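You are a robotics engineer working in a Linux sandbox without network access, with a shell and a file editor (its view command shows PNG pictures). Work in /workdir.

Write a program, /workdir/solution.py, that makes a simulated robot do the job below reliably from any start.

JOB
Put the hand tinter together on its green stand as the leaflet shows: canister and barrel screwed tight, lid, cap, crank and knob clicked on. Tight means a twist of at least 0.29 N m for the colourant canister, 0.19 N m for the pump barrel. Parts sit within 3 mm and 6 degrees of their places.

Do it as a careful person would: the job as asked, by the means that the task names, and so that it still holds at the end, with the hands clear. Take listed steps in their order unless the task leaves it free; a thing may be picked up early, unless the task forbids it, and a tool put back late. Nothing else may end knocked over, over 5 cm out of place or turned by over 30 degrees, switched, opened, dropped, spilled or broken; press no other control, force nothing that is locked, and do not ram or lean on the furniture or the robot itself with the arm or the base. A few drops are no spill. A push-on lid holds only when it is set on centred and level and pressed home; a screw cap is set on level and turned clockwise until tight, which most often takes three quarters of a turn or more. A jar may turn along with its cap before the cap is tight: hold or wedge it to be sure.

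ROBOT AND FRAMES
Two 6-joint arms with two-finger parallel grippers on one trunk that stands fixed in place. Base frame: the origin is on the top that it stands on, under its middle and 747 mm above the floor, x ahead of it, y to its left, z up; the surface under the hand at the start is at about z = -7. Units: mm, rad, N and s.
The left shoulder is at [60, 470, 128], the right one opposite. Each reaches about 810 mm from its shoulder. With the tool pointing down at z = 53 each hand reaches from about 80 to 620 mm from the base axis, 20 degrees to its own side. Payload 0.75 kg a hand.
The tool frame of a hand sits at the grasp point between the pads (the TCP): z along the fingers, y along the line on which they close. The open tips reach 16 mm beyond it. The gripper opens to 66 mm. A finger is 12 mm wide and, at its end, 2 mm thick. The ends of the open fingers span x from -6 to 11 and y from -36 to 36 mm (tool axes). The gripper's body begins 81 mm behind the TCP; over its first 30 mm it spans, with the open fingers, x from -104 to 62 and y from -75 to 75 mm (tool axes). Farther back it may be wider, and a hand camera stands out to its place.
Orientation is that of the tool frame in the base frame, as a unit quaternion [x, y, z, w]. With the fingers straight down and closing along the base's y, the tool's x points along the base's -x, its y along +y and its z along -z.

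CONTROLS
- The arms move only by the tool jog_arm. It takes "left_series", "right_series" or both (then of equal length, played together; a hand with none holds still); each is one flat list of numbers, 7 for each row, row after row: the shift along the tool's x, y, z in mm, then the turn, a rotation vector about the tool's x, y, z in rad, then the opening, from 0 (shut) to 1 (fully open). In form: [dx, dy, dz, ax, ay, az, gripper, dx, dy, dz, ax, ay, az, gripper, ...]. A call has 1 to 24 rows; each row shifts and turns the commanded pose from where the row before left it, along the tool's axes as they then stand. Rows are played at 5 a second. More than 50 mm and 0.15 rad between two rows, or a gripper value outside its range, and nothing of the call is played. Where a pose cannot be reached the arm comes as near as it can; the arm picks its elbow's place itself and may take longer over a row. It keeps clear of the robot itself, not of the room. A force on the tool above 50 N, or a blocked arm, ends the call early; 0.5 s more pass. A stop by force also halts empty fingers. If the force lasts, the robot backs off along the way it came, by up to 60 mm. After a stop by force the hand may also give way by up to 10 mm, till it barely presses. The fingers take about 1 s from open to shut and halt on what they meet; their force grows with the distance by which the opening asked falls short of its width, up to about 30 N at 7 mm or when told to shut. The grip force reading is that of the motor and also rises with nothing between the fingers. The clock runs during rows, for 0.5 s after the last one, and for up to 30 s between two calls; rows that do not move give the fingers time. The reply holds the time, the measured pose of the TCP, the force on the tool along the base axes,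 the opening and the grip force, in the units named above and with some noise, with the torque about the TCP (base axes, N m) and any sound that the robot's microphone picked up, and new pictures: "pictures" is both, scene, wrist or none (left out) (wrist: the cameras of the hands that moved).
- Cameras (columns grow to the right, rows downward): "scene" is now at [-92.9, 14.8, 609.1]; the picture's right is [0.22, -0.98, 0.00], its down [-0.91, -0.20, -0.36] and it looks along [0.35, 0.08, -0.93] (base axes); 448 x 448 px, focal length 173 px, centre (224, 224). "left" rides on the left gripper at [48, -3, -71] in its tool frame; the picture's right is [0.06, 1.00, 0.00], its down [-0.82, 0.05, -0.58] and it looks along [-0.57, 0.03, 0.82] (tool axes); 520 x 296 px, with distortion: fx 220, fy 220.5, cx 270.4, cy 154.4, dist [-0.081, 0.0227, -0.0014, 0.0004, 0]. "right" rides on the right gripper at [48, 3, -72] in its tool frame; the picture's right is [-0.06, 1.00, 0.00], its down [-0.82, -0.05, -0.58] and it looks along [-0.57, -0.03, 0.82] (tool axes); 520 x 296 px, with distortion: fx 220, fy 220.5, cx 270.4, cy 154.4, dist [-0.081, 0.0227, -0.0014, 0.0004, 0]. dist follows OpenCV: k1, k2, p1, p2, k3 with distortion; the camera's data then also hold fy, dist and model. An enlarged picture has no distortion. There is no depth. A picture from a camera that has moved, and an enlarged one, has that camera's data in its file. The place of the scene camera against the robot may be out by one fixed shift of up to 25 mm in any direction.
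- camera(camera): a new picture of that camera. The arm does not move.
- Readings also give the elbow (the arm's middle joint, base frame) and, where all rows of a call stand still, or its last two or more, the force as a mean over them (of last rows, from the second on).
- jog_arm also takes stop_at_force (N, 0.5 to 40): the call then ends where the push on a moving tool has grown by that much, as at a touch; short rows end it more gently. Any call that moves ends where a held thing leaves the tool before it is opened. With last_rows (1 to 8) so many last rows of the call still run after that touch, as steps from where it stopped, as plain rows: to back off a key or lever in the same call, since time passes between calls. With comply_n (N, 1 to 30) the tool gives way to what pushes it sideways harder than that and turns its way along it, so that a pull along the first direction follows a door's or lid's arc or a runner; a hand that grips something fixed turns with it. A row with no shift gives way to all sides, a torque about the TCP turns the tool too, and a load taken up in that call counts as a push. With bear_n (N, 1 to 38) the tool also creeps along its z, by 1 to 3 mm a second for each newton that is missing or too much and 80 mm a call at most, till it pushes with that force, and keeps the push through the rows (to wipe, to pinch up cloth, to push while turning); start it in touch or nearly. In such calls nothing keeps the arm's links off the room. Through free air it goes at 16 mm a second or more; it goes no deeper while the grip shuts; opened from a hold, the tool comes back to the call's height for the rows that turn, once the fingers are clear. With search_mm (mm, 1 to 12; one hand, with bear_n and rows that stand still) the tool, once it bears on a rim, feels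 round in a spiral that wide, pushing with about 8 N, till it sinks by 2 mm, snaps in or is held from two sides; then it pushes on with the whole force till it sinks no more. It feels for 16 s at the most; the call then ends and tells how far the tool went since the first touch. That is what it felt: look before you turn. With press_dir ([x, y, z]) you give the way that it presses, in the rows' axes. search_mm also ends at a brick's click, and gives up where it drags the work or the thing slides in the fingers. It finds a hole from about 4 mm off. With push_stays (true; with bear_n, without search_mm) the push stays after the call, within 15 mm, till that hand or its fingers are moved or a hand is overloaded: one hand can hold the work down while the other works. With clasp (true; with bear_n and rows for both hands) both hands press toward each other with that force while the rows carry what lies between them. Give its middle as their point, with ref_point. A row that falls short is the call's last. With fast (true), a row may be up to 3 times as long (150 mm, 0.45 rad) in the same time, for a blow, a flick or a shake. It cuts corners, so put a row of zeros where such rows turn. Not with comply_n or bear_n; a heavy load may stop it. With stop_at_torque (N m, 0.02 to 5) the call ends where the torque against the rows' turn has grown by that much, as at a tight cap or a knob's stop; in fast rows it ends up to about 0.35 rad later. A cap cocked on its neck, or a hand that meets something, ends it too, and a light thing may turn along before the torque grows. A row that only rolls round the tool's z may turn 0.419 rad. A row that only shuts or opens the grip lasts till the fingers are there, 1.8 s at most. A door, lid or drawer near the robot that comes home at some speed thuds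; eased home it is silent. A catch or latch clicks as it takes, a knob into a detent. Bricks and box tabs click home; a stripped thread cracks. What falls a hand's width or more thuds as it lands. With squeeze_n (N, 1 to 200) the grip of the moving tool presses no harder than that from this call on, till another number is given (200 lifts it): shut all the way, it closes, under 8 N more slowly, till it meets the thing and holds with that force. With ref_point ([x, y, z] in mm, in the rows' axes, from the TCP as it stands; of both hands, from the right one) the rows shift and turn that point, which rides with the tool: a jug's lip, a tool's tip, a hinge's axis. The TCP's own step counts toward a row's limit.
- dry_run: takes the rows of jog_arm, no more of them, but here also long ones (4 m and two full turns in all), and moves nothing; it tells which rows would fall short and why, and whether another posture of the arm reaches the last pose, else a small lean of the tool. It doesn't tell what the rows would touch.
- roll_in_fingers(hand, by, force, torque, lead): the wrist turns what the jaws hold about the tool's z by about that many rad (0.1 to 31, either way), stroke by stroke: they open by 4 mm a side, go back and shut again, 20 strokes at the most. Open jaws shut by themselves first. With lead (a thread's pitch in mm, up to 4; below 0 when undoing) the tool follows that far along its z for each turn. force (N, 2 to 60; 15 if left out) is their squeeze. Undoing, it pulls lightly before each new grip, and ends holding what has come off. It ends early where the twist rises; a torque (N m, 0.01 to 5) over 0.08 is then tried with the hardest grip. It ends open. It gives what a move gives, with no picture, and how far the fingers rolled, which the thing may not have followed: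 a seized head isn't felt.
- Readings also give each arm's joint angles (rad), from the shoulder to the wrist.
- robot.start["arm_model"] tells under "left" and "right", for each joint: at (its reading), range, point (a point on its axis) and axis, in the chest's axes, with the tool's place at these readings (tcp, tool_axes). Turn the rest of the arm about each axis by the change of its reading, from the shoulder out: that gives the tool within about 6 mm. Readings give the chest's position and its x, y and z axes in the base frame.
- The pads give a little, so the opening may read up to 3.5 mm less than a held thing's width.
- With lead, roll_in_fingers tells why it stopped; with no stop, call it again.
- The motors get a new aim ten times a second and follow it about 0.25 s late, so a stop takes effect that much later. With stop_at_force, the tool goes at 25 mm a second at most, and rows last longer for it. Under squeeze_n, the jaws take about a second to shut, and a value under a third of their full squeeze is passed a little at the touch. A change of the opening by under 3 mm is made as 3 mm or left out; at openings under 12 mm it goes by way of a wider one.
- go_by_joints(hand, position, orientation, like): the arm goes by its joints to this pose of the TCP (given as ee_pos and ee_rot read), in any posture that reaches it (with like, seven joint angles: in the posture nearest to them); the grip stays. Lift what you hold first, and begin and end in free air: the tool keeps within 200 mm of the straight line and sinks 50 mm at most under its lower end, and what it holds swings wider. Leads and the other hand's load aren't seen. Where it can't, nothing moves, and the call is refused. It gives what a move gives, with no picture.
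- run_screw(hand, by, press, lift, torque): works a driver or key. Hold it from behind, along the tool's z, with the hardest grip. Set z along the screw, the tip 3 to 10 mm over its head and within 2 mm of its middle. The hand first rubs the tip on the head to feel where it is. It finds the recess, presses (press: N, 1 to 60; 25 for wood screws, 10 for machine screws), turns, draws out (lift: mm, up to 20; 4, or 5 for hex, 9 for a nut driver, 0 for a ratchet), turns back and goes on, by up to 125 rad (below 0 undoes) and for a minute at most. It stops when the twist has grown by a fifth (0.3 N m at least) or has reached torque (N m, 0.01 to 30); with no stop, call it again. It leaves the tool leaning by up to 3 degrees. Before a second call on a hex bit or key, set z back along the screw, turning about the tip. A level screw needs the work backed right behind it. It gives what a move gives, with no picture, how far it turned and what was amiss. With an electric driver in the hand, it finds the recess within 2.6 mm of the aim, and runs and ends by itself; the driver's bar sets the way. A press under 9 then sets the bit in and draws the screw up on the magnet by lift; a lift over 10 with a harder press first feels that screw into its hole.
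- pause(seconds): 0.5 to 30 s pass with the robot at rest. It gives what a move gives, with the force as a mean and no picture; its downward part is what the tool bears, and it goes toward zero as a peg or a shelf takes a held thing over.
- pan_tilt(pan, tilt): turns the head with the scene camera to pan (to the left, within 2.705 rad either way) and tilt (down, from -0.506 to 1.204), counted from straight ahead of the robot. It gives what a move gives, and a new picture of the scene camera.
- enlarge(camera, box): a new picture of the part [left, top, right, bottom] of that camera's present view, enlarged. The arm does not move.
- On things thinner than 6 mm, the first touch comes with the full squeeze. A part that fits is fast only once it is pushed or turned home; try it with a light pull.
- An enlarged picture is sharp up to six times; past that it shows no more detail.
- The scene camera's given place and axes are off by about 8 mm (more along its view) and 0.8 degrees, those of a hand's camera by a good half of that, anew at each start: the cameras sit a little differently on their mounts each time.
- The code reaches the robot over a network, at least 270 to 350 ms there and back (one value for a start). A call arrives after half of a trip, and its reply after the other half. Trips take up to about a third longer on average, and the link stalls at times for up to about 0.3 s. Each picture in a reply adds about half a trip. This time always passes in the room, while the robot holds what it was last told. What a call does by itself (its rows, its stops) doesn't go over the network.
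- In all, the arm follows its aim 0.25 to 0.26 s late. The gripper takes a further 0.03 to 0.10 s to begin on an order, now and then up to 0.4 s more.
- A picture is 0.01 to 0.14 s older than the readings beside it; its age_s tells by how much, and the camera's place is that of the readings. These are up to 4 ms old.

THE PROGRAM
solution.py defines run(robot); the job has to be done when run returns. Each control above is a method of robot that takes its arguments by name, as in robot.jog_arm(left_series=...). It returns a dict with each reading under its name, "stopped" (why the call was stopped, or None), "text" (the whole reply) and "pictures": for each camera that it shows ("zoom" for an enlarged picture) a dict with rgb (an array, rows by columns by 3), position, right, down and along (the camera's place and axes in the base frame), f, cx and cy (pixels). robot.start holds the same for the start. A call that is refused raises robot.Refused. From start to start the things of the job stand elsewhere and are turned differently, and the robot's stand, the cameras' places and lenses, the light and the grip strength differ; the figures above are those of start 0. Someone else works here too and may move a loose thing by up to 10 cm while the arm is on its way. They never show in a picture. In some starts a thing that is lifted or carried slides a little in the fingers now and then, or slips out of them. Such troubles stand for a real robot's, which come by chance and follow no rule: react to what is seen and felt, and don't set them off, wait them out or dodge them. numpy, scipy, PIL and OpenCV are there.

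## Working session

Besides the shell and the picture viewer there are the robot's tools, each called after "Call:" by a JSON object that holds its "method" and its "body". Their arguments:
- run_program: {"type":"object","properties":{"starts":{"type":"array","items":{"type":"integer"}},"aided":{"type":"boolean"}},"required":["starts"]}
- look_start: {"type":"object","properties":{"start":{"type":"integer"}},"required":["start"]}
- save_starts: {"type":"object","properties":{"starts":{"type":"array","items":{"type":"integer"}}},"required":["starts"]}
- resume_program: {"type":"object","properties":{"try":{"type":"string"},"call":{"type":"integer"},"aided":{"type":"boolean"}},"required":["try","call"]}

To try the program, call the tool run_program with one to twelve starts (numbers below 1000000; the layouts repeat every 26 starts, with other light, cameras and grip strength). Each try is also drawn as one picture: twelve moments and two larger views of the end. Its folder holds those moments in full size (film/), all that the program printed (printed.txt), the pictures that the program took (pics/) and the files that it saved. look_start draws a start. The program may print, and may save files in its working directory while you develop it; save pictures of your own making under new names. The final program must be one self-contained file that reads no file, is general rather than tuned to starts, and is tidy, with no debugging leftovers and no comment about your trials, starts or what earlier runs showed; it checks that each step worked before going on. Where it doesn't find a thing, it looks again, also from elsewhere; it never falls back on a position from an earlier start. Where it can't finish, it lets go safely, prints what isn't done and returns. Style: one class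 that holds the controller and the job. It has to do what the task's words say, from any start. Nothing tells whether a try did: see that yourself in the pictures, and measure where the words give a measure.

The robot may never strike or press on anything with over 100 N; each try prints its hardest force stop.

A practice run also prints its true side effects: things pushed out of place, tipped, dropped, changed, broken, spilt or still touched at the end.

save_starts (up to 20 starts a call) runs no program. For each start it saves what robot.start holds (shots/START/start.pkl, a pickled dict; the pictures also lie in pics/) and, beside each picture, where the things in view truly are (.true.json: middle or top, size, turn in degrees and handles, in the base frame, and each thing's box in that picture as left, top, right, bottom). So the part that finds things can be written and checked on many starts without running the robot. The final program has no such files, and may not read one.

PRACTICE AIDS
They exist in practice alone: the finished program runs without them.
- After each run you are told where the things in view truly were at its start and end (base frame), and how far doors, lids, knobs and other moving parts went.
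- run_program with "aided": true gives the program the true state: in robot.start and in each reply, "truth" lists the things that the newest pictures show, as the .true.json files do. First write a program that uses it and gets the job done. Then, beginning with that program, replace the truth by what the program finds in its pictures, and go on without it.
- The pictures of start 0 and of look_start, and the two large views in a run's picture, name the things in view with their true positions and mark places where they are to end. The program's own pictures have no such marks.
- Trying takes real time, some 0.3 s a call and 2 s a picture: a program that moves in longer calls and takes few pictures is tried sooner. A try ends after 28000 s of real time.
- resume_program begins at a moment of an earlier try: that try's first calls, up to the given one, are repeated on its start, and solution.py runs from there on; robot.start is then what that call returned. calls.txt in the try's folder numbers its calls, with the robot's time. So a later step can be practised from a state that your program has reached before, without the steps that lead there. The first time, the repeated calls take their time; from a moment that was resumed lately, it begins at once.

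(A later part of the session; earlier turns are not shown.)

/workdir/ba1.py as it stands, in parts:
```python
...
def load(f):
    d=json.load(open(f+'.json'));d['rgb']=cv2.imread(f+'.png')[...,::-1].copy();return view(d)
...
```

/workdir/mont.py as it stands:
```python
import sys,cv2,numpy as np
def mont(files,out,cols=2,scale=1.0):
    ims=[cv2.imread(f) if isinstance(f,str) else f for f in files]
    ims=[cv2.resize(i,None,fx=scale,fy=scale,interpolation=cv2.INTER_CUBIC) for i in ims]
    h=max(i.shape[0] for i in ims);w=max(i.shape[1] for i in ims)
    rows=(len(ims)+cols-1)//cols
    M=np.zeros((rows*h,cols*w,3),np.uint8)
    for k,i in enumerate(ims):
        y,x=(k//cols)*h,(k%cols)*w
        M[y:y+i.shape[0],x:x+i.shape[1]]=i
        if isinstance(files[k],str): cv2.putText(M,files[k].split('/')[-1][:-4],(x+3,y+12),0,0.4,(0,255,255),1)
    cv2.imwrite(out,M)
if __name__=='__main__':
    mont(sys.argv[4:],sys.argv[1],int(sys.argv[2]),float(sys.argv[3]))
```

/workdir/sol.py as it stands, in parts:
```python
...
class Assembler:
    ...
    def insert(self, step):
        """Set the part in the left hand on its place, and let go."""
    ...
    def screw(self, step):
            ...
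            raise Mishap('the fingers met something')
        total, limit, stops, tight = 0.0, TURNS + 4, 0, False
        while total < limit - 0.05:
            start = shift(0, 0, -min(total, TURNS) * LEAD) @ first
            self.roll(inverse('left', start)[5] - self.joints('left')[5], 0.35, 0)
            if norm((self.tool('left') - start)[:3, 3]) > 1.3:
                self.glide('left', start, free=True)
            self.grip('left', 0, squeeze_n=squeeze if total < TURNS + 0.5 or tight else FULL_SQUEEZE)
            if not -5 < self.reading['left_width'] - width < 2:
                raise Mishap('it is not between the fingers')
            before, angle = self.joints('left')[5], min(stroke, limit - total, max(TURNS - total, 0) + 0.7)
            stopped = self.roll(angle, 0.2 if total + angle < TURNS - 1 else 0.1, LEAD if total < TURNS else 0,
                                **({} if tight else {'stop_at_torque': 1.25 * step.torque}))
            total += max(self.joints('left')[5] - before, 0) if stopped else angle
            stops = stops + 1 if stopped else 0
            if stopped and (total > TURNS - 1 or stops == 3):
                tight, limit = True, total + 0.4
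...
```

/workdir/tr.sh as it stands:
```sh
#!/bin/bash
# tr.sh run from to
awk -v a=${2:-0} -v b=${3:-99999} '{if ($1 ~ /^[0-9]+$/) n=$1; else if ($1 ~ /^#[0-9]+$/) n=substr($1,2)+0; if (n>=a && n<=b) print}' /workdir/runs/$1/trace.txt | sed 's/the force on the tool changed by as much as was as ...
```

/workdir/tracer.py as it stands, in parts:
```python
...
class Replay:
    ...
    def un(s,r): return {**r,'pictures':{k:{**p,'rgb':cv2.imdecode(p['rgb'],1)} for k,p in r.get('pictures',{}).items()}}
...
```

View /tmp/m.png

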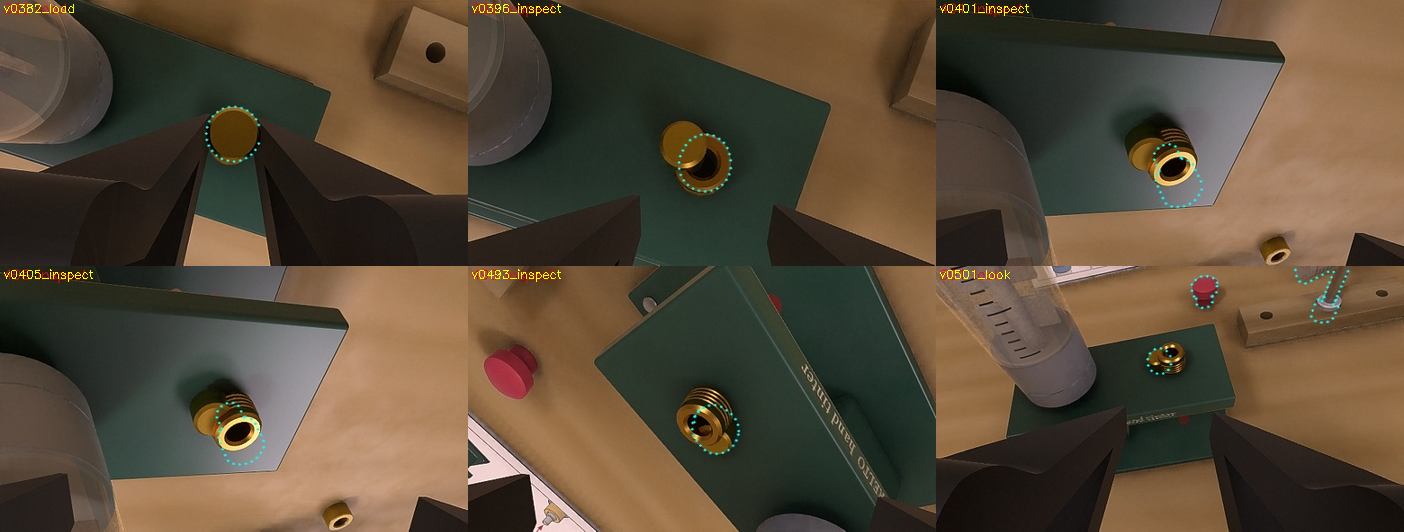

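```bash
cd /workdir && cat tracer.py && ./tr.sh 044_start9 355 380; ls runs/044_start9/pics | sed -n 60,110p
```

```text
import sys,pickle,time,os,traceback,glob
sys.path.insert(0,'/workdir')
import sol
from sol import *
from vis import draw,NAMES
np.set_printoptions(precision=1,suppress=True,linewidth=220)
class Log:
    def __init__(s,robot):
        s.r=robot;s.log=[('start',{},s.pack(robot.start))];s.Refused=robot.Refused;s.start=robot.start;s.truth={}
    def pack(s,r): return {**r,'pictures':{k:{**p,'rgb':cv2.imencode('.png',p['rgb'],[cv2.IMWRITE_PNG_COMPRESSION,1])[1]} for k,p in r.get('pictures',{}).items()}}
    def __getattr__(s,n):
        def f(**k):
            try: r=getattr(s.r,n)(**k)
            except s.Refused as e: s.log.append((n,k,{'refused':str(e)}));raise
            s.log.append((n,k,s.pack(r)))
            for t in r.get('truth',[]): s.truth[t['name']]=t
            heard=[l for l in r['text'].split('\n') if l.startswith('heard') or ('short' in l and (n!='dry_run' or 'body' in l)) or 'first touch' in l]
            if r['stopped'] or heard:
                h='right' if 'right_series' in k else 'left'
                print('      #%d'%(len(s.log)-1),(r['stopped'] or '').split('): ')[-1].split(';')[0][:60],*[x[:150] for x in heard],'F',r.get(h+'_wrist_force'),'Tz',r.get(h+'_wrist_torque',[0])[-1],'w',r.get(h+'_width'),{a:b for a,b in k.items() if a in('bear_n',)} or '')
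            return r
        return f
class End(BaseException): pass
class Replay:
    class Refused(Exception): pass
    def __init__(s,run,upto=10**9):
        s.L=pickle.load(open(glob.glob(f'/workdir/runs/{run}/log.pkl')[0],'rb'));s.i=0;s.start=s.un(s.L[0][2]);s.upto=upto
    def un(s,r): return {**r,'pictures':{k:{**p,'rgb':cv2.imdecode(p['rgb'],1)} for k,p in r.get('pictures',{}).items()}}
    def __getattr__(s,n):
        def f(**k):
            s.i+=1
            if s.i>=min(len(s.L),s.upto) or s.L[s.i][0]!=n: raise End((s.i,n))
            if 'refused' in s.L[s.i][2]: raise s.Refused(s.L[s.i][2]['refused'])
            return s.un(s.L[s.i][2])
        return f
def six(T): e=untwist(T);return '%s %s'%(e[:3],e[3:]/DEG)
def slim(o):
    if isinstance(o,Record) and hasattr(o,'matches'): return Record(**{k:v for k,v in vars(o).items() if k!='matches'})
    if isinstance(o,dict): return {k:slim(v) for k,v in o.items()}
    if isinstance(o,list) and o and hasattr(o[0],'pose'): return [slim(v) for v in o]
    return o
KNOWN={**{id(v):k for k,v in SHAPES.items()},id(STAND):'STAND',id(RACK):'RACK',id(LEAFLET):'LEAFLET',id(POLE):'POLE',id(ARM_FOOT):'ARM_FOOT'}
class Pk(pickle.Pickler):
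    def persistent_id(s,o): return KNOWN.get(id(o))
class Un(pickle.Unpickler):
    def persistent_load(s,k): return SHAPES.get(k) or getattr(sol,k)
import io
def dumps(o): b=io.BytesIO();Pk(b).dump(o);return b.getvalue()
def loads(b): return Un(io.BytesIO(b)).load()
class T(Assembler):
    out='.'
    def __init__(s,r): super().__init__(r);s.states=[]
    def n(s): return len(s.robot.log)-1
    def keep(s,what,*a): s.states.append((s.n(),what,a,dumps({k:slim(v) for k,v in vars(s).items() if k not in('robot','states','reading')})))
    def say(s,*a): print('%4d t%.0f'%(s.n(),s.reading['time']),*a,flush=True)
    def pic(s,tag,view,things):
        im=draw(view,things,1,others=False);cv2.putText(im,'%d %s'%(s.n(),tag),(3,14),0,.5,(0,0,255));cv2.imwrite('%s/v%04d_%s.jpg'%(s.out,s.n(),tag),im)
    def calibrate(s,side,*a):
        super().calibrate(side,*a);e=s.errors[SLOTS[side]];s.say('cal',side,len(a[1]),e[:6]/DEG,e[6:9],'stand',s.errors[30:33],round(s.errors[33]/DEG,1))
    def survey(s,view,names):
        if not names: return
        s.keep('survey',list(names));super().survey(view,names);s.say('survey',view.shot.camera,{n:round(float(getattr(s.loose[n],'rating',s.loose[n].support)),2) if n in s.loose else None for n in names})
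        s.pic('survey',view,list(s.loose.values())+s.rack)
    def look_over(s,side,name,r):
        s.keep('look_over',side,name,r);old=s.loose[name].place;super().look_over(side,name,r);f=s.loose.get(name)
        s.say('  look',name,*(['r%.2f'%getattr(f,'rating',f.support),'moved',f.place-old,'tilt %.0f'%np.degrees(np.arccos(min(1,f.pose[2,2]))),'sunk %.1f'%s.sunk(name,f.pose)] if f else ['LOST']));s.pic('look',s.v,list(s.loose.values()))
    def look_at(s,*a): T.v=super().look_at(*a);return T.v
    def plan(s,step,fav=None):
        s.keep('plan',step.name);t=time.time();p=super().plan(step,fav)
        if not p: s.say('  plan NONE')
        elif not p.direct or p.score<-15 or time.time()-t>2: s.say('  plan',p.side,'direct' if p.direct else 'via %s z%.1f'%(p.goal[:2,3],p.goal[2,2]),'%.1f %.1fs'%(p.score,time.time()-t))
        return p
    def take(s,p):
        try: super().take(p)
        finally: s.say('  take',p.side,'score %.1f slant %.0f site %.0f'%(p.score,np.degrees(np.arccos(-p.grasp[2,2].clip(-1,1))),apply(p.grasp,[3.5,0,12])[2]),'w',s.reading[p.side+'_width'],p.tool[:3,3])
    def check_load(s,side,view):
        s.keep('check_load',side);l=s.hands[side].load;old=l.pose;f=None
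        try: f=super().check_load(side,view)
        finally:
            c=apply(inv(old),[3.5,0,11]);s.say('  load',f and 'r%.2f sh%.2f'%(f.rating,f.shown),apply(l.pose,c)-[3.5,0,11],untwist(l.pose@inv(old))[3:]/DEG);s.pic('load',view,[body(l.solids,s.tool(side)@l.pose)])
    def check_base(s,step,view,others):
        f=super().check_base(step,view,others);s.say('  base s%.2f sh%.2f'%(f.support,f.shown),s.bias)
    def lower(s,side,pose,e,rocks=0):
        n=s.n();r=super().lower(side,pose,e,rocks);p=inv(s.on_stand(0,0))@s.tool(side)@s.hands[side].load.pose;s.say('  lower',s.n()-n,p[:3,3],'ok' if r<e or e<-999 else 'HIGH','F',s.reading[side+'_wrist_force']);return r
    def drive(s,step,c):
        n=s.n();r=super().drive(step,c);s.say('  drive %.1f'%(r-s.on_stand(0,0)[2,3]),' '.join('%d:%.0f/%.0f'%(k['bear_n'],x['left_ee_pos'][2],x['left_wrist_force'][2]) for _,k,x in s.robot.log[n+1:] if 'bear_n' in k));return r
    def take_aim(s,side,p,t,free):
        n=s.n();m=lambda:(t-apply(s.tool(side),p));a=m();super().take_aim(side,p,t,free);s.say('  settle',s.n()-n,a,m())
    def inspect(s,step,h):
        s.keep('inspect',step.name,h);F=[];b=sol.best_of
        def spy(x): F.append(b(x));return F[-1]
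        sol.best_of=spy
        try: r=super().inspect(step,h)
        finally: sol.best_of=b
        f=s.loose.get(step.name,F[0]);t=s.robot.truth.get(NAMES[step.name])
        s.say('  inspect',bool(r),'r%.2f s%.2f sh%.2f'%(f.rating,f.support,f.shown),six(inv(s.on_stand(step.x,h[0]))@f.pose),t and 'T %s yaw%.0f tilt%d foot%.0f'%(apply(inv(s.on_stand(step.x,0)),t['centre'])[:2].round(),(t['yaw']-s.errors[33]/DEG+180)%360-180,t['tilt'],t['foot_top_z'][0]-s.table.height) or '');s.pic('inspect',s.v,[f]);return r
    def fit_part(s,step): s.say('STEP',step.name,'%.0fs'%(time.time()-T.t0));s.keep('step',step.name);return super().fit_part(step)
    def map_room(s,shots): super().map_room(shots);s.say('room',[(f.place[:2].round().tolist(),round(float(f.rating),2)) for f in s.furniture if hasattr(f,'place')])
    def search(s,name): s.say('search',name);s.keep('search',name);return super().search(name)
    def route(s,side,end):
        t=time.time()
        try: return super().route(side,end)
        except Mishap: s.keep('route',side,end);raise
        finally:
            if time.time()-t>1.5: s.say('  slow route %.1f'%(time.time()-t))
    def screw(s,step):
        s.keep('screw',step.name);T.rolls=[]
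        try: return super().screw(step)
        finally: s.say('  screw sum %.1f'%sum(r[0] for r in T.rolls),'n%d'%len(T.rolls),' '.join('%.1f/%.2f'%r for r in T.rolls[-4:]))
    def roll(s,a,*b,**k):
        q=s.joints('left')[5];r=super().roll(a,*b,**k)
        if a>0 and s.hands['left'].opening==0: T.rolls.append((s.joints('left')[5]-q,s.reading['left_wrist_torque'][2]))
        return r
def state(run,n,what=None):
    S=pickle.load(open(glob.glob(f'/workdir/runs/{run}/states.pkl')[0],'rb'));x=[x for x in S if x[0]==n and what in(None,x[1])][0];return loads(x[3]),x[2]
def go(robot,resume=None,attempts=4):
    sol.ATTEMPTS=attempts
    L=Log(robot);T.t0=time.time();out=sys.stdout;sys.stdout=open('trace.txt','w')
    if resume:
        rd=robot.start if 'left_ee_pos' in robot.start else L.pause(seconds=.5)
        def off(rc):
            r=[r for _,_,r in Replay(rc[0]).L[:rc[1]+1] if 'left_ee_pos' in r][-1];return norm(np.subtract(r['left_ee_pos'],rd['left_ee_pos']))+abs(r['time']-rd['time'])/10
        resume=min(resume,key=off);print('RESUME',resume,round(off(resume),1))
        a=T.__new__(T);st,args=state(*resume,'step');vars(a).update(st,robot=L,reading=rd,states=[])
        T.get_ready=lambda s:None;sol.STEPS[:]=[x for x in STEPS if x.name not in a.mounted]
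    else: a=T(L)
    try: a.run();a.say('END',a.to_do(),'%.0fs'%(time.time()-T.t0),'cpu %.0f'%time.process_time())
    except Exception: traceback.print_exc(file=sys.stdout);print('CRASH',file=out)
    finally: sys.stdout.close();sys.stdout=out;print('todo',len(a.to_do()));pickle.dump(L.log,open('log.pkl','wb'));pickle.dump(a.states,open('states.pkl','wb'))
def at(run,n,what):
    """assembler as it stood at call n, replaying the log from there"""
    R=Replay(run);L=Log(R);L.log=R.L[:n+1];R.i=n;a=T.__new__(T);st,args=state(run,n,what);T.t0=time.time();T.out='/tmp/o';os.makedirs(T.out,exist_ok=True)
    vars(a).update(st,robot=L,reading=[r for _,_,r in L.log if 'left_ee_pos' in r][-1],states=[]);return a,args
def lastview(a,n=None):
    _,k,r=a.robot.r.L[n or a.n()];return a.view_of(a.shot_of(k['camera'],a.robot.r.un(r)['pictures']['zoom']))
 #357 heard: snap F [-1.9, 2.7, 32.3] Tz -0.06 w 11.8 {'bear_n': 25}
 360 t756 base s0.91 sh0.87 [-1.6 -0.3 1. ]
 360 t756 inspect True r1.03 s0.91 sh1.00 [ 0.7 0.2 -0.7] [ 0.8 0.3 -1.6] T [16. 6.] yaw-2 tilt0 foot197
 360 t756 STEP valve 1549s
 365 t764 look valve r0.99 moved [ 0.1 -0.2 -0.6] tilt 0 sunk 0.3
 369 t768 look valve r0.95 moved [-0.1 -0.1 0.6] tilt 0 sunk 0.8
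 378 t784 take left score 5.1 slant 30 site 18 w 14.4 [402. 195.7 18.6]
077_zoom.png
085_zoom.json
085_zoom.png
090_zoom.json
090_zoom.png
104_zoom.json
104_zoom.png
127_zoom.json
127_zoom.png
132_zoom.json
132_zoom.png
136_zoom.json
136_zoom.png
140_zoom.json
140_zoom.png
141_zoom.json
141_zoom.png
142_zoom.json
142_zoom.png
143_zoom.json
143_zoom.png
144_zoom.json
144_zoom.png
145_zoom.json
145_zoom.png
151_zoom.json
151_zoom.png
155_zoom.json
155_zoom.png
169_zoom.json
169_zoom.png
184_zoom.json
184_zoom.png
226_zoom.json
226_zoom.png
231_zoom.json
231_zoom.png
245_zoom.json
245_zoom.png
284_zoom.json
284_zoom.png
290_zoom.json
290_zoom.png
299_zoom.json
299_zoom.png
315_zoom.json
315_zoom.png
336_zoom.json
336_zoom.png
349_zoom.json
349_zoom.png
```

```bash
cd /workdir && cat > /tmp/a.py <<'E'
from tracer import *
R=Replay('044_start9')
for i in range(360,406):
    n,k,r=R.L[i]
    if r.get('pictures'):
        t=[t for t in r.get('truth',[]) if 'valve' in t['name']]
        print(i,n,[(x['centre'],x['tilt'],x['foot_top_z']) for x in t])
        cv2.imwrite(f'/tmp/p{i}.png',R.un(r)['pictures']['zoom']['rgb'][...,::-1])
print([t for t in R.L[382][2]['truth'] if 'stand' in t['name']])
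E
./py /tmp/a.py; python3 mont.py /tmp/m.png 2 1.4 /tmp/p369.png /tmp/p382.png /tmp/p396.png /tmp/p401.png; grep -h -A12 "STEP valve" runs/04[014]_*/trace.txt | grep -E "lower|inspect" | cut -c1-130 | grep -v HIGH | head -60
```

```text
360 enlarge [([404.0, 202.0, 3.0], 0, [-9.0, 15.0])]
365 enlarge [([404.0, 202.0, 3.0], 0, [-9.0, 15.0])]
369 enlarge [([404.0, 202.0, 3.0], 0, [-9.0, 15.0])]
382 enlarge [([256.0, 109.0, 109.0], 1, [97.0, 121.0])]
396 enlarge [([255.0, 118.0, 68.0], 16, [54.0, 81.0])]
401 enlarge [([258.0, 117.0, 59.0], 5, [46.0, 72.0])]
405 enlarge [([258.0, 117.0, 59.0], 5, [46.0, 72.0])]
[]
 390 t666   lower 6 [44.9  0.5 75.7] ok F [-1.5, 0.1, 13.2]
 394 t671   inspect True r0.89 s0.82 sh0.46 [-0.2  0.4  0.2] [-0.1  0.   0.3] T [3. 3.] yaw-144 tilt0 foot72
 387 t753   lower 6 [45.6 -2.1 73.9] ok F [-3.5, -3.8, 9.9]
 340 t602   lower 7 [45.   0.6 74.3] ok F [-1.4, 2.3, 8.6]
 344 t606   inspect True r0.91 s0.84 sh0.47 [0.1 0.5 0.5] [-0.2  0.1 -0.4] T [-4. 11.] yaw-133 tilt0 foot74
 365 t680   lower 7 [44.7  0.2 72.8] ok F [-0.6, 1.6, 8.9]
 369 t685   inspect True r0.86 s0.80 sh0.49 [0.6 0.6 0.7] [-0.3  0.3 -1. ] T [-2. -3.] yaw-2 tilt0 foot73
 336 t656   lower 5 [45.3 -0.2 73.9] ok F [0.8, 2.0, 12.2]
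 340 t660   inspect True r0.85 s0.88 sh0.42 [-0.2 -0.1 -0.1] [ 0.  -0.  -1.5] T [-2. -2.] yaw-171 tilt0 foot71
 383 t797   lower 8 [45.8  2.4 71.3] ok F [0.8, 1.8, 7.5]
 392 t729   lower 9 [45.  -0.3 71.3] ok F [-3.8, -0.4, 13.0]
 396 t734   inspect True r0.84 s0.74 sh0.50 [0.1 0.3 0.5] [-0.  -0.1  0.6] T [1. 3.] yaw-50 tilt0 foot71
 385 t743   lower 6 [44.6  0.2 73.8] ok F [-1.7, 2.0, 9.2]
 389 t748   inspect True r1.01 s0.91 sh0.56 [ 0.8 -0.1  0.1] [ 0.1  0.2 -3.3] T [ 0. -0.] yaw9 tilt0 foot73
 390 t777   lower 9 [44.8  0.1 71.1] ok F [-1.8, -1.0, 8.4]
 398 t793   inspect True r0.98 s0.89 sh0.49 [0.8 0.3 0.5] [-0.1  0.4 -1.2] T [-2. -3.] yaw-1 tilt0 foot73
 333 t648   lower 7 [45.1 -0.  71. ] ok F [0.9, 1.0, 10.0]
 341 t661   inspect True r1.03 s0.93 sh0.53 [ 0.1 -0.1  0.2] [0.1 0.1 0.2] T [-2. -1.] yaw158 tilt0 foot70
 356 t683   lower 7 [45.7  0.7 72.3] ok F [0.1, -1.0, 11.5]
 364 t697   inspect True r0.91 s0.81 sh0.54 [ 0.1 -0.2  0.5] [-0.2  0.1 -0.4] T [0. 2.] yaw-38 tilt0 foot73
 503 t1034   lower 7 [46.1 -0.7 69.4] ok F [-3.4, 2.0, 9.5]
 510 t1048   inspect True r1.03 s0.92 sh0.51 [ 0.7 -0.7  0.1] [-0.   0.2  0.2] T [-2. -4.] yaw-86 tilt0 foot71
 425 t780   lower 7 [45.1  0.3 74.7] ok F [-0.4, 0.2, 9.6]
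 429 t784   inspect False r0.93 s0.86 sh0.49 [-1.1  1.2 11.2] [14.  16.3  1.3] T [-1.  4.] yaw135 tilt0 foot73
 434 t796   inspect True r0.90 s0.81 sh0.52 [ 0.6 -0.7  0.3] [0.2 0.4 0.5] T [-0.  4.] yaw135 tilt0 foot73
 511 t1073   lower 7 [45.9 -0.1 71.9] ok F [0.4, -1.7, 15.9]
 515 t1078   inspect True r0.90 s0.79 sh0.51 [-0.1  0.3  0.7] [ 0.4 -0.1 -1.4] T [1. 4.] yaw-111 tilt0 foot72
 385 t770   lower 6 [45.7  0.2 74.1] ok F [-0.7, 1.5, 8.2]
 389 t775   inspect True r0.93 s0.85 sh0.49 [0.  0.2 0.1] [ 0.  -0.1 -1.8] T [ 1. -2.] yaw163 tilt0 foot71
 502 t979   lower 9 [45.   0.9 76.1] ok F [-0.1, -4.5, 14.3]
 509 t994   inspect True r0.86 s0.84 sh0.57 [0.9 0.6 1.6] [0.  0.2 1.8] T [-1. -3.] yaw-177 tilt0 foot70
 394 t797   lower 8 [45.3 -0.4 69.9] ok F [-1.1, 1.8, 6.7]
 401 t810   inspect True r0.97 s0.89 sh0.54 [ 0.3 -0.1  0.6] [-0.1  0.2  1.2] T [-1. -0.] yaw144 tilt0 foot71
 538 t1039   lower 7 [44.6 -0.3 69.8] ok F [-1.6, 4.4, 6.5]
 542 t1045   inspect False r0.92 s0.83 sh0.56 [ 1.2 -4.6 10.9] [-7.9  4.9  0.8] T [-1. -2.] yaw-71 tilt0 foot71
 549 t1065   inspect True r1.02 s0.91 sh0.50 [ 0.3 -0.4 -0.2] [ 0.  -0.  -0.7] T [-2. -4.] yaw-71 tilt0 foot71
 426 t843   lower 9 [45.4 -1.4 71.1] ok F [-3.7, 1.0, 7.5]
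 430 t848   inspect True r1.04 s0.94 sh0.48 [-0.1  0.1  0.2] [0.1 0.1 2.7] T [1. 1.] yaw-49 tilt0 foot72
 410 t851   lower 7 [45.4  0.1 72. ] ok F [1.9, 1.7, 10.8]
 414 t856   inspect True r0.93 s0.86 sh0.48 [0.1 0.1 0.1] [0.  0.1 1.6] T [5. 8.] yaw-34 tilt0 foot72
 419 t869   inspect True r1.03 s0.93 sh0.49 [-0.5  0.2  0.2] [-0.2 -0.3 -0.5] T [4. 7.] yaw-34 tilt0 foot72
 392 t812   lower 7 [45.4 -0.8 73.8] ok F [-4.3, 0.4, 10.8]
 396 t817   inspect False r0.81 s0.75 sh0.50 [ 0.3  3.4 10.5] [21.5  2.8 -0.2] T [-10.   4.] yaw6 tilt16 foot63
 401 t830   inspect False r0.25 s0.21 sh0.56 [-0.1 -0.6  2.3] [ 0.1 -0.  -0.2] T [-9.  7.] yaw-6 tilt5 foot55
 405 t837   inspect False r0.10 s0.10 sh0.49 [-0.2  0.1 -0.7] [-0.  -0.   0.1] T [-9.  7.] yaw-6 tilt5 foot55
 493 t1071   inspect False r0.74 s0.72 sh0.47 [-0.8  1.1  5.2] [45.9  0.7  1.3] T [-9.  7.] yaw-6 tilt5 foot55
 516 t1117   inspect False r0.80 s0.73 sh0.49 [0.2 1.  2. ] [ 35.3 -32.1   1.6] T [-9.  7.] yaw-6 tilt5 foot55
 522 t1135   inspect False r0.76 s0.68 sh0.53 [ 1.4  3.3 -0. ] [ 37.1 -32.8  -0.2] T [-8.  8.] yaw-6 tilt5 foot55
```

View /tmp/m.png

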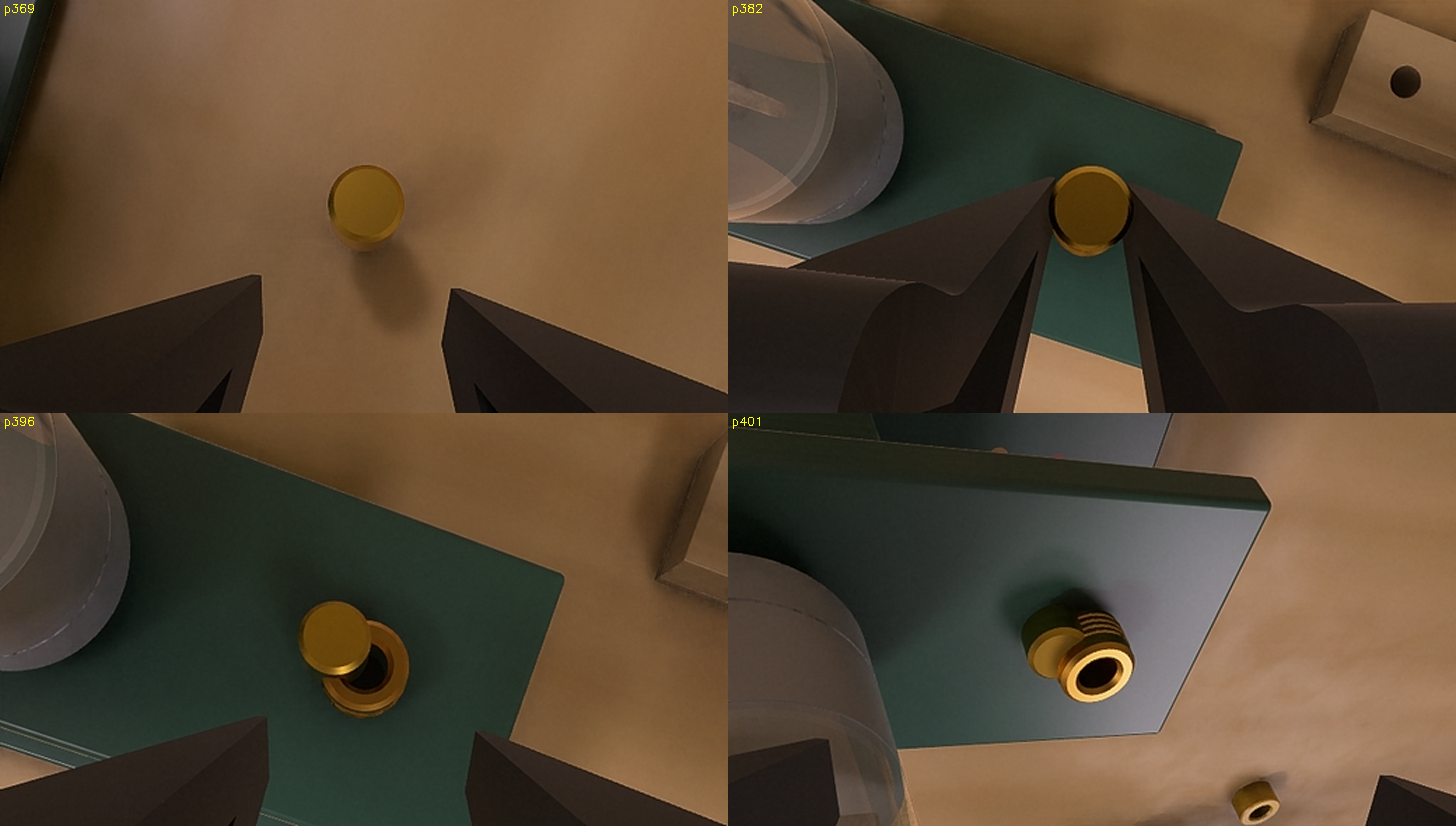

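```bash
cd /workdir && cat > /tmp/a.py <<'E'
from tracer import *
import re
for d in sorted(glob.glob('runs/04[0124]_*')):
    if not os.path.exists(d+'/log.pkl'): continue
    L=pickle.load(open(d+'/log.pkl','rb'))
    tr=open(d+'/trace.txt').read().split('STEP canister')[0].split('\n')
    for j,l in enumerate(tr):
        m=re.match(r'\s*(\d+) t\d+\s+lower (\d+) (\[.*?\]) (\w+)',l)
        if m and float(m[3].strip('[]').split()[2])>50:
            n,k=int(m[1]),int(m[2])
            ins=[x for x in tr[j:j+4] if 'inspect' in x]
            print(d[5:],m[3].replace('  ',' '),m[4],ins[0].split()[3] if ins else '', ins[0].split()[-2:] if ins else '','|',' '.join('%.0f/%.0f/%.1f'%(r['left_ee_pos'][2],r['left_wrist_force'][2],r['left_width']) for _,_,r in L[n-k:n+1]))
E
./py /tmp/a.py | cut -c1-250
```

```text
040_start0 [-39.9  0.6 69.4] ok True ['tilt0', 'foot71'] | 105/1/35.9 104/1/35.9 100/0/35.9 98/1/35.9 94/-0/36.4 90/4/36.7 86/2/36.7 82/3/36.7 79/8/36.7 79/13/36.7 79/16/36.7
040_start1 [-39.5  0.1 70.4] ok True ['tilt0', 'foot71'] | 106/-1/35.0 103/2/35.0 100/1/35.0 97/1/35.0 96/1/35.3 92/0/36.1 90/3/36.5 86/1/36.5 85/2/36.5 81/2/36.5 80/8/36.5 80/9/36.5 80/11/36.5
040_start10 [-40.1  0.3 68.8] ok True ['tilt0', 'foot72'] | 106/0/36.3 103/0/36.3 102/2/36.3 99/2/36.3 93/-1/36.6 89/3/36.6 85/3/36.6 82/3/36.6 81/8/36.9 79/9/36.9 79/12/36.9 79/13/36.9
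040_start2 [-39.9  0.4 68.6] ok True ['tilt0', 'foot73'] | 108/-0/37.1 107/0/37.1 105/2/37.1 103/1/37.1 98/-1/37.1 94/2/37.4 91/2/37.7 87/3/37.7 83/2/37.7 80/6/37.7 80/12/37.7 80/17/37.7
040_start3 [-40.2  0.6 70.2] ok True ['tilt0', 'foot72'] | 108/-1/33.8 106/1/33.8 104/0/33.8 103/4/33.8 99/0/36.5 95/-1/37.0 95/4/37.0 91/2/37.0 87/2/37.0 85/3/37.0 84/8/37.0 83/9/37.0
040_start4 [-39.5  0.5 67. ] ok True ['tilt0', 'foot70'] | 111/-0/33.4 109/1/33.4 105/0/33.4 103/6/33.4 99/0/36.5 94/2/36.5 90/2/36.5 86/2/36.5 84/7/36.5 83/11/36.9 81/12/36.5
041_start10 [-39.1  1.  68.9] ok True ['tilt0', 'foot71'] | 106/-1/36.6 105/1/36.6 101/1/36.6 99/2/36.6 93/-0/36.6 88/1/36.6 84/2/36.6 81/5/36.6 81/10/36.6 80/10/36.6
041_start11 [-39.5  0.3 70.2] ok True ['tilt0', 'foot70'] | 111/-1/35.6 108/-0/35.6 106/1/35.6 105/2/35.6 102/1/36.2 100/3/36.7 99/9/36.7 99/9/36.7 97/9/36.7 97/7/36.5 97/10/36.5 92/5/36.7 89/4/36.5 87/6/36.7 86/6/36.7 86/7/36.5 86/11/36.5
041_start2 [-40.3  1.4 67.7] ok True ['tilt0', 'foot72'] | 111/-0/37.1 107/-0/37.1 104/1/37.1 102/1/37.1 98/2/37.1 94/3/37.4 89/2/37.4 86/3/37.4 82/3/37.4
041_start3 [-39.1  1.1 89.5] HIGH   | 109/-0/35.0 108/1/35.0 107/-0/35.0 107/1/35.0 105/0/35.0 105/1/35.0 104/2/35.0
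041_start3 [-40.2  0.2 95.1] HIGH   | 110/-1/35.0 110/0/35.0 110/1/35.0
041_start3 [-39.9  0.  70.2] ok True ['tilt0', 'foot72'] | 116/-1/35.0 115/-0/35.0 114/1/35.0 113/1/35.0 112/-0/35.0 111/-0/35.0 108/1/35.0 107/2/35.0 105/2/35.0 103/3/35.0 103/4/35.0 100/2/35.4 98/2/36.8 96/-1/36.8 94/1/36.8 92/1/36.8 91/2/36.8 90/2
041_start4 [-39.8  0.1 68.8] ok True ['tilt0', 'foot69'] | 109/0/33.4 106/0/33.4 105/0/33.4 104/5/33.4 103/6/33.4 99/1/36.1 95/2/36.5 91/2/36.5 88/2/36.5 85/6/36.5 84/6/36.5 83/9/36.9 83/10/36.5
041_start5 [-39.5 -0.1 68.3] ok True ['tilt0', 'foot71'] | 109/-1/33.0 105/-0/33.0 102/0/33.0 101/4/33.0 96/-2/37.0 92/2/37.3 88/1/37.3 84/1/37.3 82/6/37.3 82/11/37.3 81/14/37.3
041_start6 [-40.  0.7 68.5] ok True ['tilt0', 'foot73'] | 105/0/30.7 102/-1/30.7 101/2/30.7 98/1/35.6 95/2/36.3 90/0/36.6 87/2/36.6 83/3/36.6 80/4/36.6 78/7/36.6 77/16/36.6 77/18/36.6
041_start7 [-39.7  0.4 66.8] ok True ['tilt0', 'foot72'] | 110/0/36.4 106/0/36.4 102/0/36.4 98/0/36.8 94/1/37.4 89/2/37.4 85/2/37.4 82/8/37.8 79/12/37.8
041_start8 [-39.5  0.6 68. ] ok True ['tilt0', 'foot70'] | 106/0/36.7 103/1/36.7 100/1/36.7 98/2/36.7 94/-0/37.0 89/2/37.0 85/2/37.0 81/2/37.3 79/8/37.0 78/7/37.3
041_start9 [-39.8 -0.  69.1] ok True ['tilt0', 'foot72'] | 103/-0/36.9 98/0/36.9 93/-0/36.9 90/1/37.2 86/1/37.2 84/2/37.2 78/1/37.2 76/12/37.6 76/15/37.6 76/16/37.6
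044_start26 [-40.3 -0.1 67.3] ok True ['tilt0', 'foot71'] | 109/0/36.4 106/2/36.4 103/1/36.4 102/1/36.4 98/-1/36.6 93/1/36.9 89/0/36.9 85/2/36.9 83/6/37.1 80/7/37.1
044_start27 [-39.3  0.7 70.2] ok True ['tilt0', 'foot70'] | 103/-1/35.7 101/1/35.7 99/4/35.7 96/1/35.7 93/-1/36.4 88/2/36.4 84/1/36.4 81/3/36.4 80/7/36.4 79/9/36.8 79/11/36.8 79/12/36.4
044_start28 [-39.5 -0.1 67.4] ok True ['tilt0', 'foot69'] | 113/2/37.6 112/0/37.6 109/0/37.6 108/1/37.6 104/2/37.6 103/0/37.6 101/3/37.6 98/2/37.6 96/3/38.0 93/2/37.6 90/2/38.0 86/2/37.6 85/8/38.0 84/7/38.0
044_start30 [-39.7  0.1 67.5] ok True ['tilt0', 'foot70'] | 110/-2/36.5 108/-0/36.5 108/2/36.5 105/2/36.5 105/1/36.5 103/2/36.5 99/1/37.2 96/2/37.2 93/3/37.2 92/1/37.2 91/1/37.2 90/1/37.2 86/1/37.2 84/5/37.6 82/6/37.6
044_start34 [-40.3 -0.1 67.4] ok True ['tilt0', 'foot70'] | 105/0/35.3 102/1/35.3 98/0/35.3 97/4/35.3 93/-0/37.0 89/-0/37.0 86/2/37.0 83/2/37.0 80/3/37.0 79/8/37.0 77/6/37.0
044_start37 [-39.5  0.4 68.2] ok True ['tilt0', 'foot71'] | 112/-0/36.6 109/-0/36.6 105/-0/36.6 103/1/36.6 99/-0/37.1 95/2/37.2 91/1/37.2 88/2/37.2 86/7/37.2 84/6/37.4 84/10/37.4 84/11/37.4
044_start5 [-40.1  0.1 69.4] ok True ['tilt0', 'foot71'] | 108/-1/30.0 105/0/29.7 103/3/29.7 101/2/36.3 97/-1/37.0 94/2/37.0 90/1/37.0 87/2/37.0 84/3/37.0 83/9/37.3 83/12/37.3
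044_start9 [-39.2  0.1 68.4] ok True ['tilt0', 'foot70'] | 104/0/36.9 99/0/36.9 96/1/36.9 93/1/37.2 90/0/37.2 85/1/37.2 81/4/37.2 79/8/37.2 78/12/37.6 76/12/37.6 76/16/37.6 76/17/37.6
```

```bash
cd /workdir && dmesg 2>/dev/null | tail -5
cat wrapper.py ed.py; cat > solution.py <<'E'
import sys
sys.path.insert(0,'/workdir')
from tracer import *
def run(robot):
    R=Replay('044_start9')
    def look(tag):
        r=robot.enlarge(camera='left',box=[210,130,330,200])
        print(tag,r['left_ee_pos'],r['left_wrist_force'],r['left_width'],[(x['centre'],x['tilt'],x['foot_top_z']) for x in r['truth'] if 'valve' in x['name']])
    look('start')
    for i in range(386,396):
        n,k,_=R.L[i]
        r=getattr(robot,n)(**k)
        look(i)
E
```

```text
import sys; sys.path.insert(0,'/workdir')
import tracer
def run(robot): tracer.go(robot)
import glob
def sub(f,a,b,n=1):
    f=glob.glob('/workdir/parts/%s_*.py'%f)[0] if len(f)==1 else f
    s=open(f).read();assert s.count(a)==1 or (n==0 and a in s),(f,a,s.count(a));open(f,'w').write(s.replace(a,b))
def meth(f,name,new):
    """replace a whole method/function"""
    import re
    f=glob.glob('/workdir/parts/%s_*.py'%f)[0] if len(f)==1 else f
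    s=open(f).read();m=re.search(r'^( *)def %s\(.*\n(?:(?:\1 +.*)?\n)*'%name,s,re.M);assert m,name
    tail=m.group(0)[len(m.group(0).rstrip('\n')):];open(f,'w').write(s[:m.start()]+(new.strip('\n')+tail if new else '')+s[m.end():])
```

Call:
{"method": "resume_program", "body": {"try": "044_start9", "call": 385, "aided": true}}

```text
start 9: the program crashed; ended at 803 s after 1 calls; force stops 0; side effects: tinter valve is still touched; picture: runs/045_start9/film.png
truly, at the start (base frame, mm): canister seal middle [367.0, 266.0, -5.0], turned 7.0 degrees; stirring paddle middle [352.0, -5.0, 52.0], turned -92.0 degrees; pump valve middle [404.0, 202.0, 3.0], turned 74.0 degrees; pump plunger middle [350.0, -70.0, 48.0], turned -92.0 degrees; dose collar middle [76.0, -70.0, -2.0], turned -143.0 degrees; colourant canister middle [107.0, 180.0, 19.0], turned 91.0 degrees; canister lid middle [142.0, 308.0, 0.0], turned -145.0 degrees; stirring crank middle [348.0, 159.0, 0.0], turned -154.0 degrees; pump barrel middle [438.0, -118.0, 8.0], turned 105.0 degrees; barrel cap middle [257.0, -195.0, 0.0], turned 94.0 degrees; plunger knob middle [422.0, 47.0, 4.0], turned -147.0 degrees; teal t-shirt middle [359.0, -401.0, 23.0], its own corners (two of the hem, then the upper outer ends) [[279.0, -404.0, -7.0], [352.0, -397.0, -8.0], [405.0, -501.0, -8.0], [306.0, -323.0, -8.0]], the middle of its top edge [442.0, -426.0, -4.0], 20% lying open; leaflet middle [588.0, -617.0, 124.0], turned -92.0 degrees
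truly, at the end (base frame, mm): canister seal middle [258.0, 192.0, 65.0], turned 7.0 degrees; stirring paddle middle [257.0, 192.0, 143.0], turned -91.0 degrees; pump valve middle [256.0, 108.0, 91.0], turned -17.0 degrees; pump plunger middle [350.0, -70.0, 48.0], turned -92.0 degrees; dose collar middle [76.0, -70.0, -2.0], turned -143.0 degrees; canister lid middle [257.0, 193.0, 177.0], turned -88.0 degrees; stirring crank middle [257.0, 177.0, 202.0], turned -93.0 degrees; pump barrel middle [438.0, -118.0, 8.0], turned 105.0 degrees; barrel cap middle [257.0, -195.0, 0.0], turned 94.0 degrees; plunger knob middle [422.0, 47.0, 4.0], turned -147.0 degrees; teal t-shirt middle [359.0, -401.0, 23.0], its own corners (two of the hem, then the upper outer ends) [[279.0, -404.0, -7.0], [352.0, -397.0, -8.0], [405.0, -501.0, -8.0], [306.0, -323.0, -8.0]], the middle of its top edge [442.0, -426.0, -4.0], 20% lying open; leaflet middle [622.0, 65.0, 124.0], turned -91.0 degrees; leaflet middle [588.0, -617.0, 124.0], turned -92.0 degrees
Traceback (most recent call last):
  File "solution.py", line 9, in run
    look('start')
    ~~~~^^^^^^^^^
  File "solution.py", line 8, in look
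    print(tag,r['left_ee_pos'],r['left_wrist_force'],r['left_width'],[(x['centre'],x['tilt'],x['foot_top_z']) for x in r['truth'] if 'valve' in x['name']])
              ~^^^^^^^^^^^^^^^
KeyError: 'left_ee_pos'
```

```bash
cd /workdir && cat > solution.py <<'E'
import sys
sys.path.insert(0,'/workdir')
from tracer import *
def run(robot):
    R=Replay('044_start9')
    def look(tag,r):
        z=robot.enlarge(camera='left',box=[210,130,330,200])
        print(tag,r['left_ee_pos'],r['left_wrist_force'],r['left_width'],[(x['centre'],x['tilt'],x['foot_top_z']) for x in z['truth'] if 'valve' in x['name']])
    for i in range(386,396):
        n,k,_=R.L[i]
        r=getattr(robot,n)(**k)
        look(i,r)
E
```

```text
(no output)
```

Call:
{"method": "resume_program", "body": {"try": "044_start9", "call": 385, "aided": true}}

```text
start 9: the program ran to its end; ended at 821 s after 20 calls; force stops 0; side effects: none; picture: runs/046_start9/film.png
truly, at the start (base frame, mm): canister seal middle [367.0, 266.0, -5.0], turned 7.0 degrees; stirring paddle middle [352.0, -5.0, 52.0], turned -92.0 degrees; pump valve middle [404.0, 202.0, 3.0], turned 74.0 degrees; pump plunger middle [350.0, -70.0, 48.0], turned -92.0 degrees; dose collar middle [76.0, -70.0, -2.0], turned -143.0 degrees; colourant canister middle [107.0, 180.0, 19.0], turned 91.0 degrees; canister lid middle [142.0, 308.0, 0.0], turned -145.0 degrees; stirring crank middle [348.0, 159.0, 0.0], turned -154.0 degrees; pump barrel middle [438.0, -118.0, 8.0], turned 105.0 degrees; barrel cap middle [257.0, -195.0, 0.0], turned 94.0 degrees; plunger knob middle [422.0, 47.0, 4.0], turned -147.0 degrees; teal t-shirt middle [359.0, -401.0, 23.0], its own corners (two of the hem, then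 the upper outer ends) [[279.0, -404.0, -7.0], [352.0, -397.0, -8.0], [405.0, -501.0, -8.0], [306.0, -323.0, -8.0]], the middle of its top edge [442.0, -426.0, -4.0], 20% lying open; leaflet middle [588.0, -617.0, 124.0], turned -92.0 degrees
truly, at the end (base frame, mm): stirring paddle middle [257.0, 192.0, 143.0], turned -91.0 degrees; pump valve middle [255.0, 107.0, 74.0], turned -18.0 degrees; pump plunger middle [350.0, -70.0, 48.0], turned -92.0 degrees; dose collar middle [76.0, -70.0, -2.0], turned -143.0 degrees; colourant canister middle [257.0, 193.0, 122.0], turned -80.0 degrees; stirring crank middle [257.0, 177.0, 202.0], turned -93.0 degrees; pump barrel middle [438.0, -118.0, 8.0], turned 105.0 degrees; barrel cap middle [257.0, -195.0, 0.0], turned 94.0 degrees; plunger knob middle [422.0, 47.0, 4.0], turned -147.0 degrees; teal t-shirt middle [359.0, -401.0, 23.0], its own corners (two of the hem, then the upper outer ends) [[279.0, -404.0, -7.0], [352.0, -397.0, -8.0], [405.0, -501.0, -8.0], [306.0, -323.0, -8.0]], the middle of its top edge [442.0, -426.0, -4.0], 20% lying open; leaflet middle [622.0, 65.0, 124.0], turned -91.0 degrees; leaflet middle [588.0, -617.0, 124.0], turned -92.0 degrees
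386 [239.9, 94.2, 100.8] [-0.7, 3.1, 0.1] 14.4 [([256.0, 109.0, 87.0], 1, [75.0, 100.0])]
387 [239.7, 93.9, 98.6] [-0.4, 3.1, 1.1] 14.4 [([256.0, 109.0, 86.0], 1, [74.0, 98.0])]
388 [239.5, 93.4, 98.1] [-0.8, 1.7, 3.2] 14.4 [([256.0, 108.0, 85.0], 1, [73.0, 97.0])]
389 [238.9, 92.5, 94.6] [0.0, 2.6, 0.5] 14.4 [([255.0, 108.0, 82.0], 1, [69.0, 94.0])]
390 [238.7, 93.0, 91.1] [0.0, -5.7, -0.5] 14.4 [([255.0, 108.0, 78.0], 0, [66.0, 90.0])]
391 [239.0, 93.1, 90.8] [-4.1, 0.9, 11.6] 14.4 [([255.0, 108.0, 78.0], 0, [66.0, 90.0])]
392 [238.9, 93.1, 90.8] [-4.6, 0.4, 13.0] 14.4 [([255.0, 108.0, 78.0], 0, [66.0, 90.0])]
393 [238.9, 93.2, 90.9] [-1.3, 2.5, -2.3] 14.4 [([255.0, 108.0, 78.0], 0, [66.0, 90.0])]
394 [239.1, 93.8, 91.0] [-0.5, 2.4, -1.2] 30.4 [([255.0, 107.0, 74.0], 0, [62.0, 86.0])]
395 [215.0, 86.4, 137.5] [-0.4, 0.2, -2.3] 30.4 [([255.0, 107.0, 74.0], 0, [62.0, 86.0])]
```

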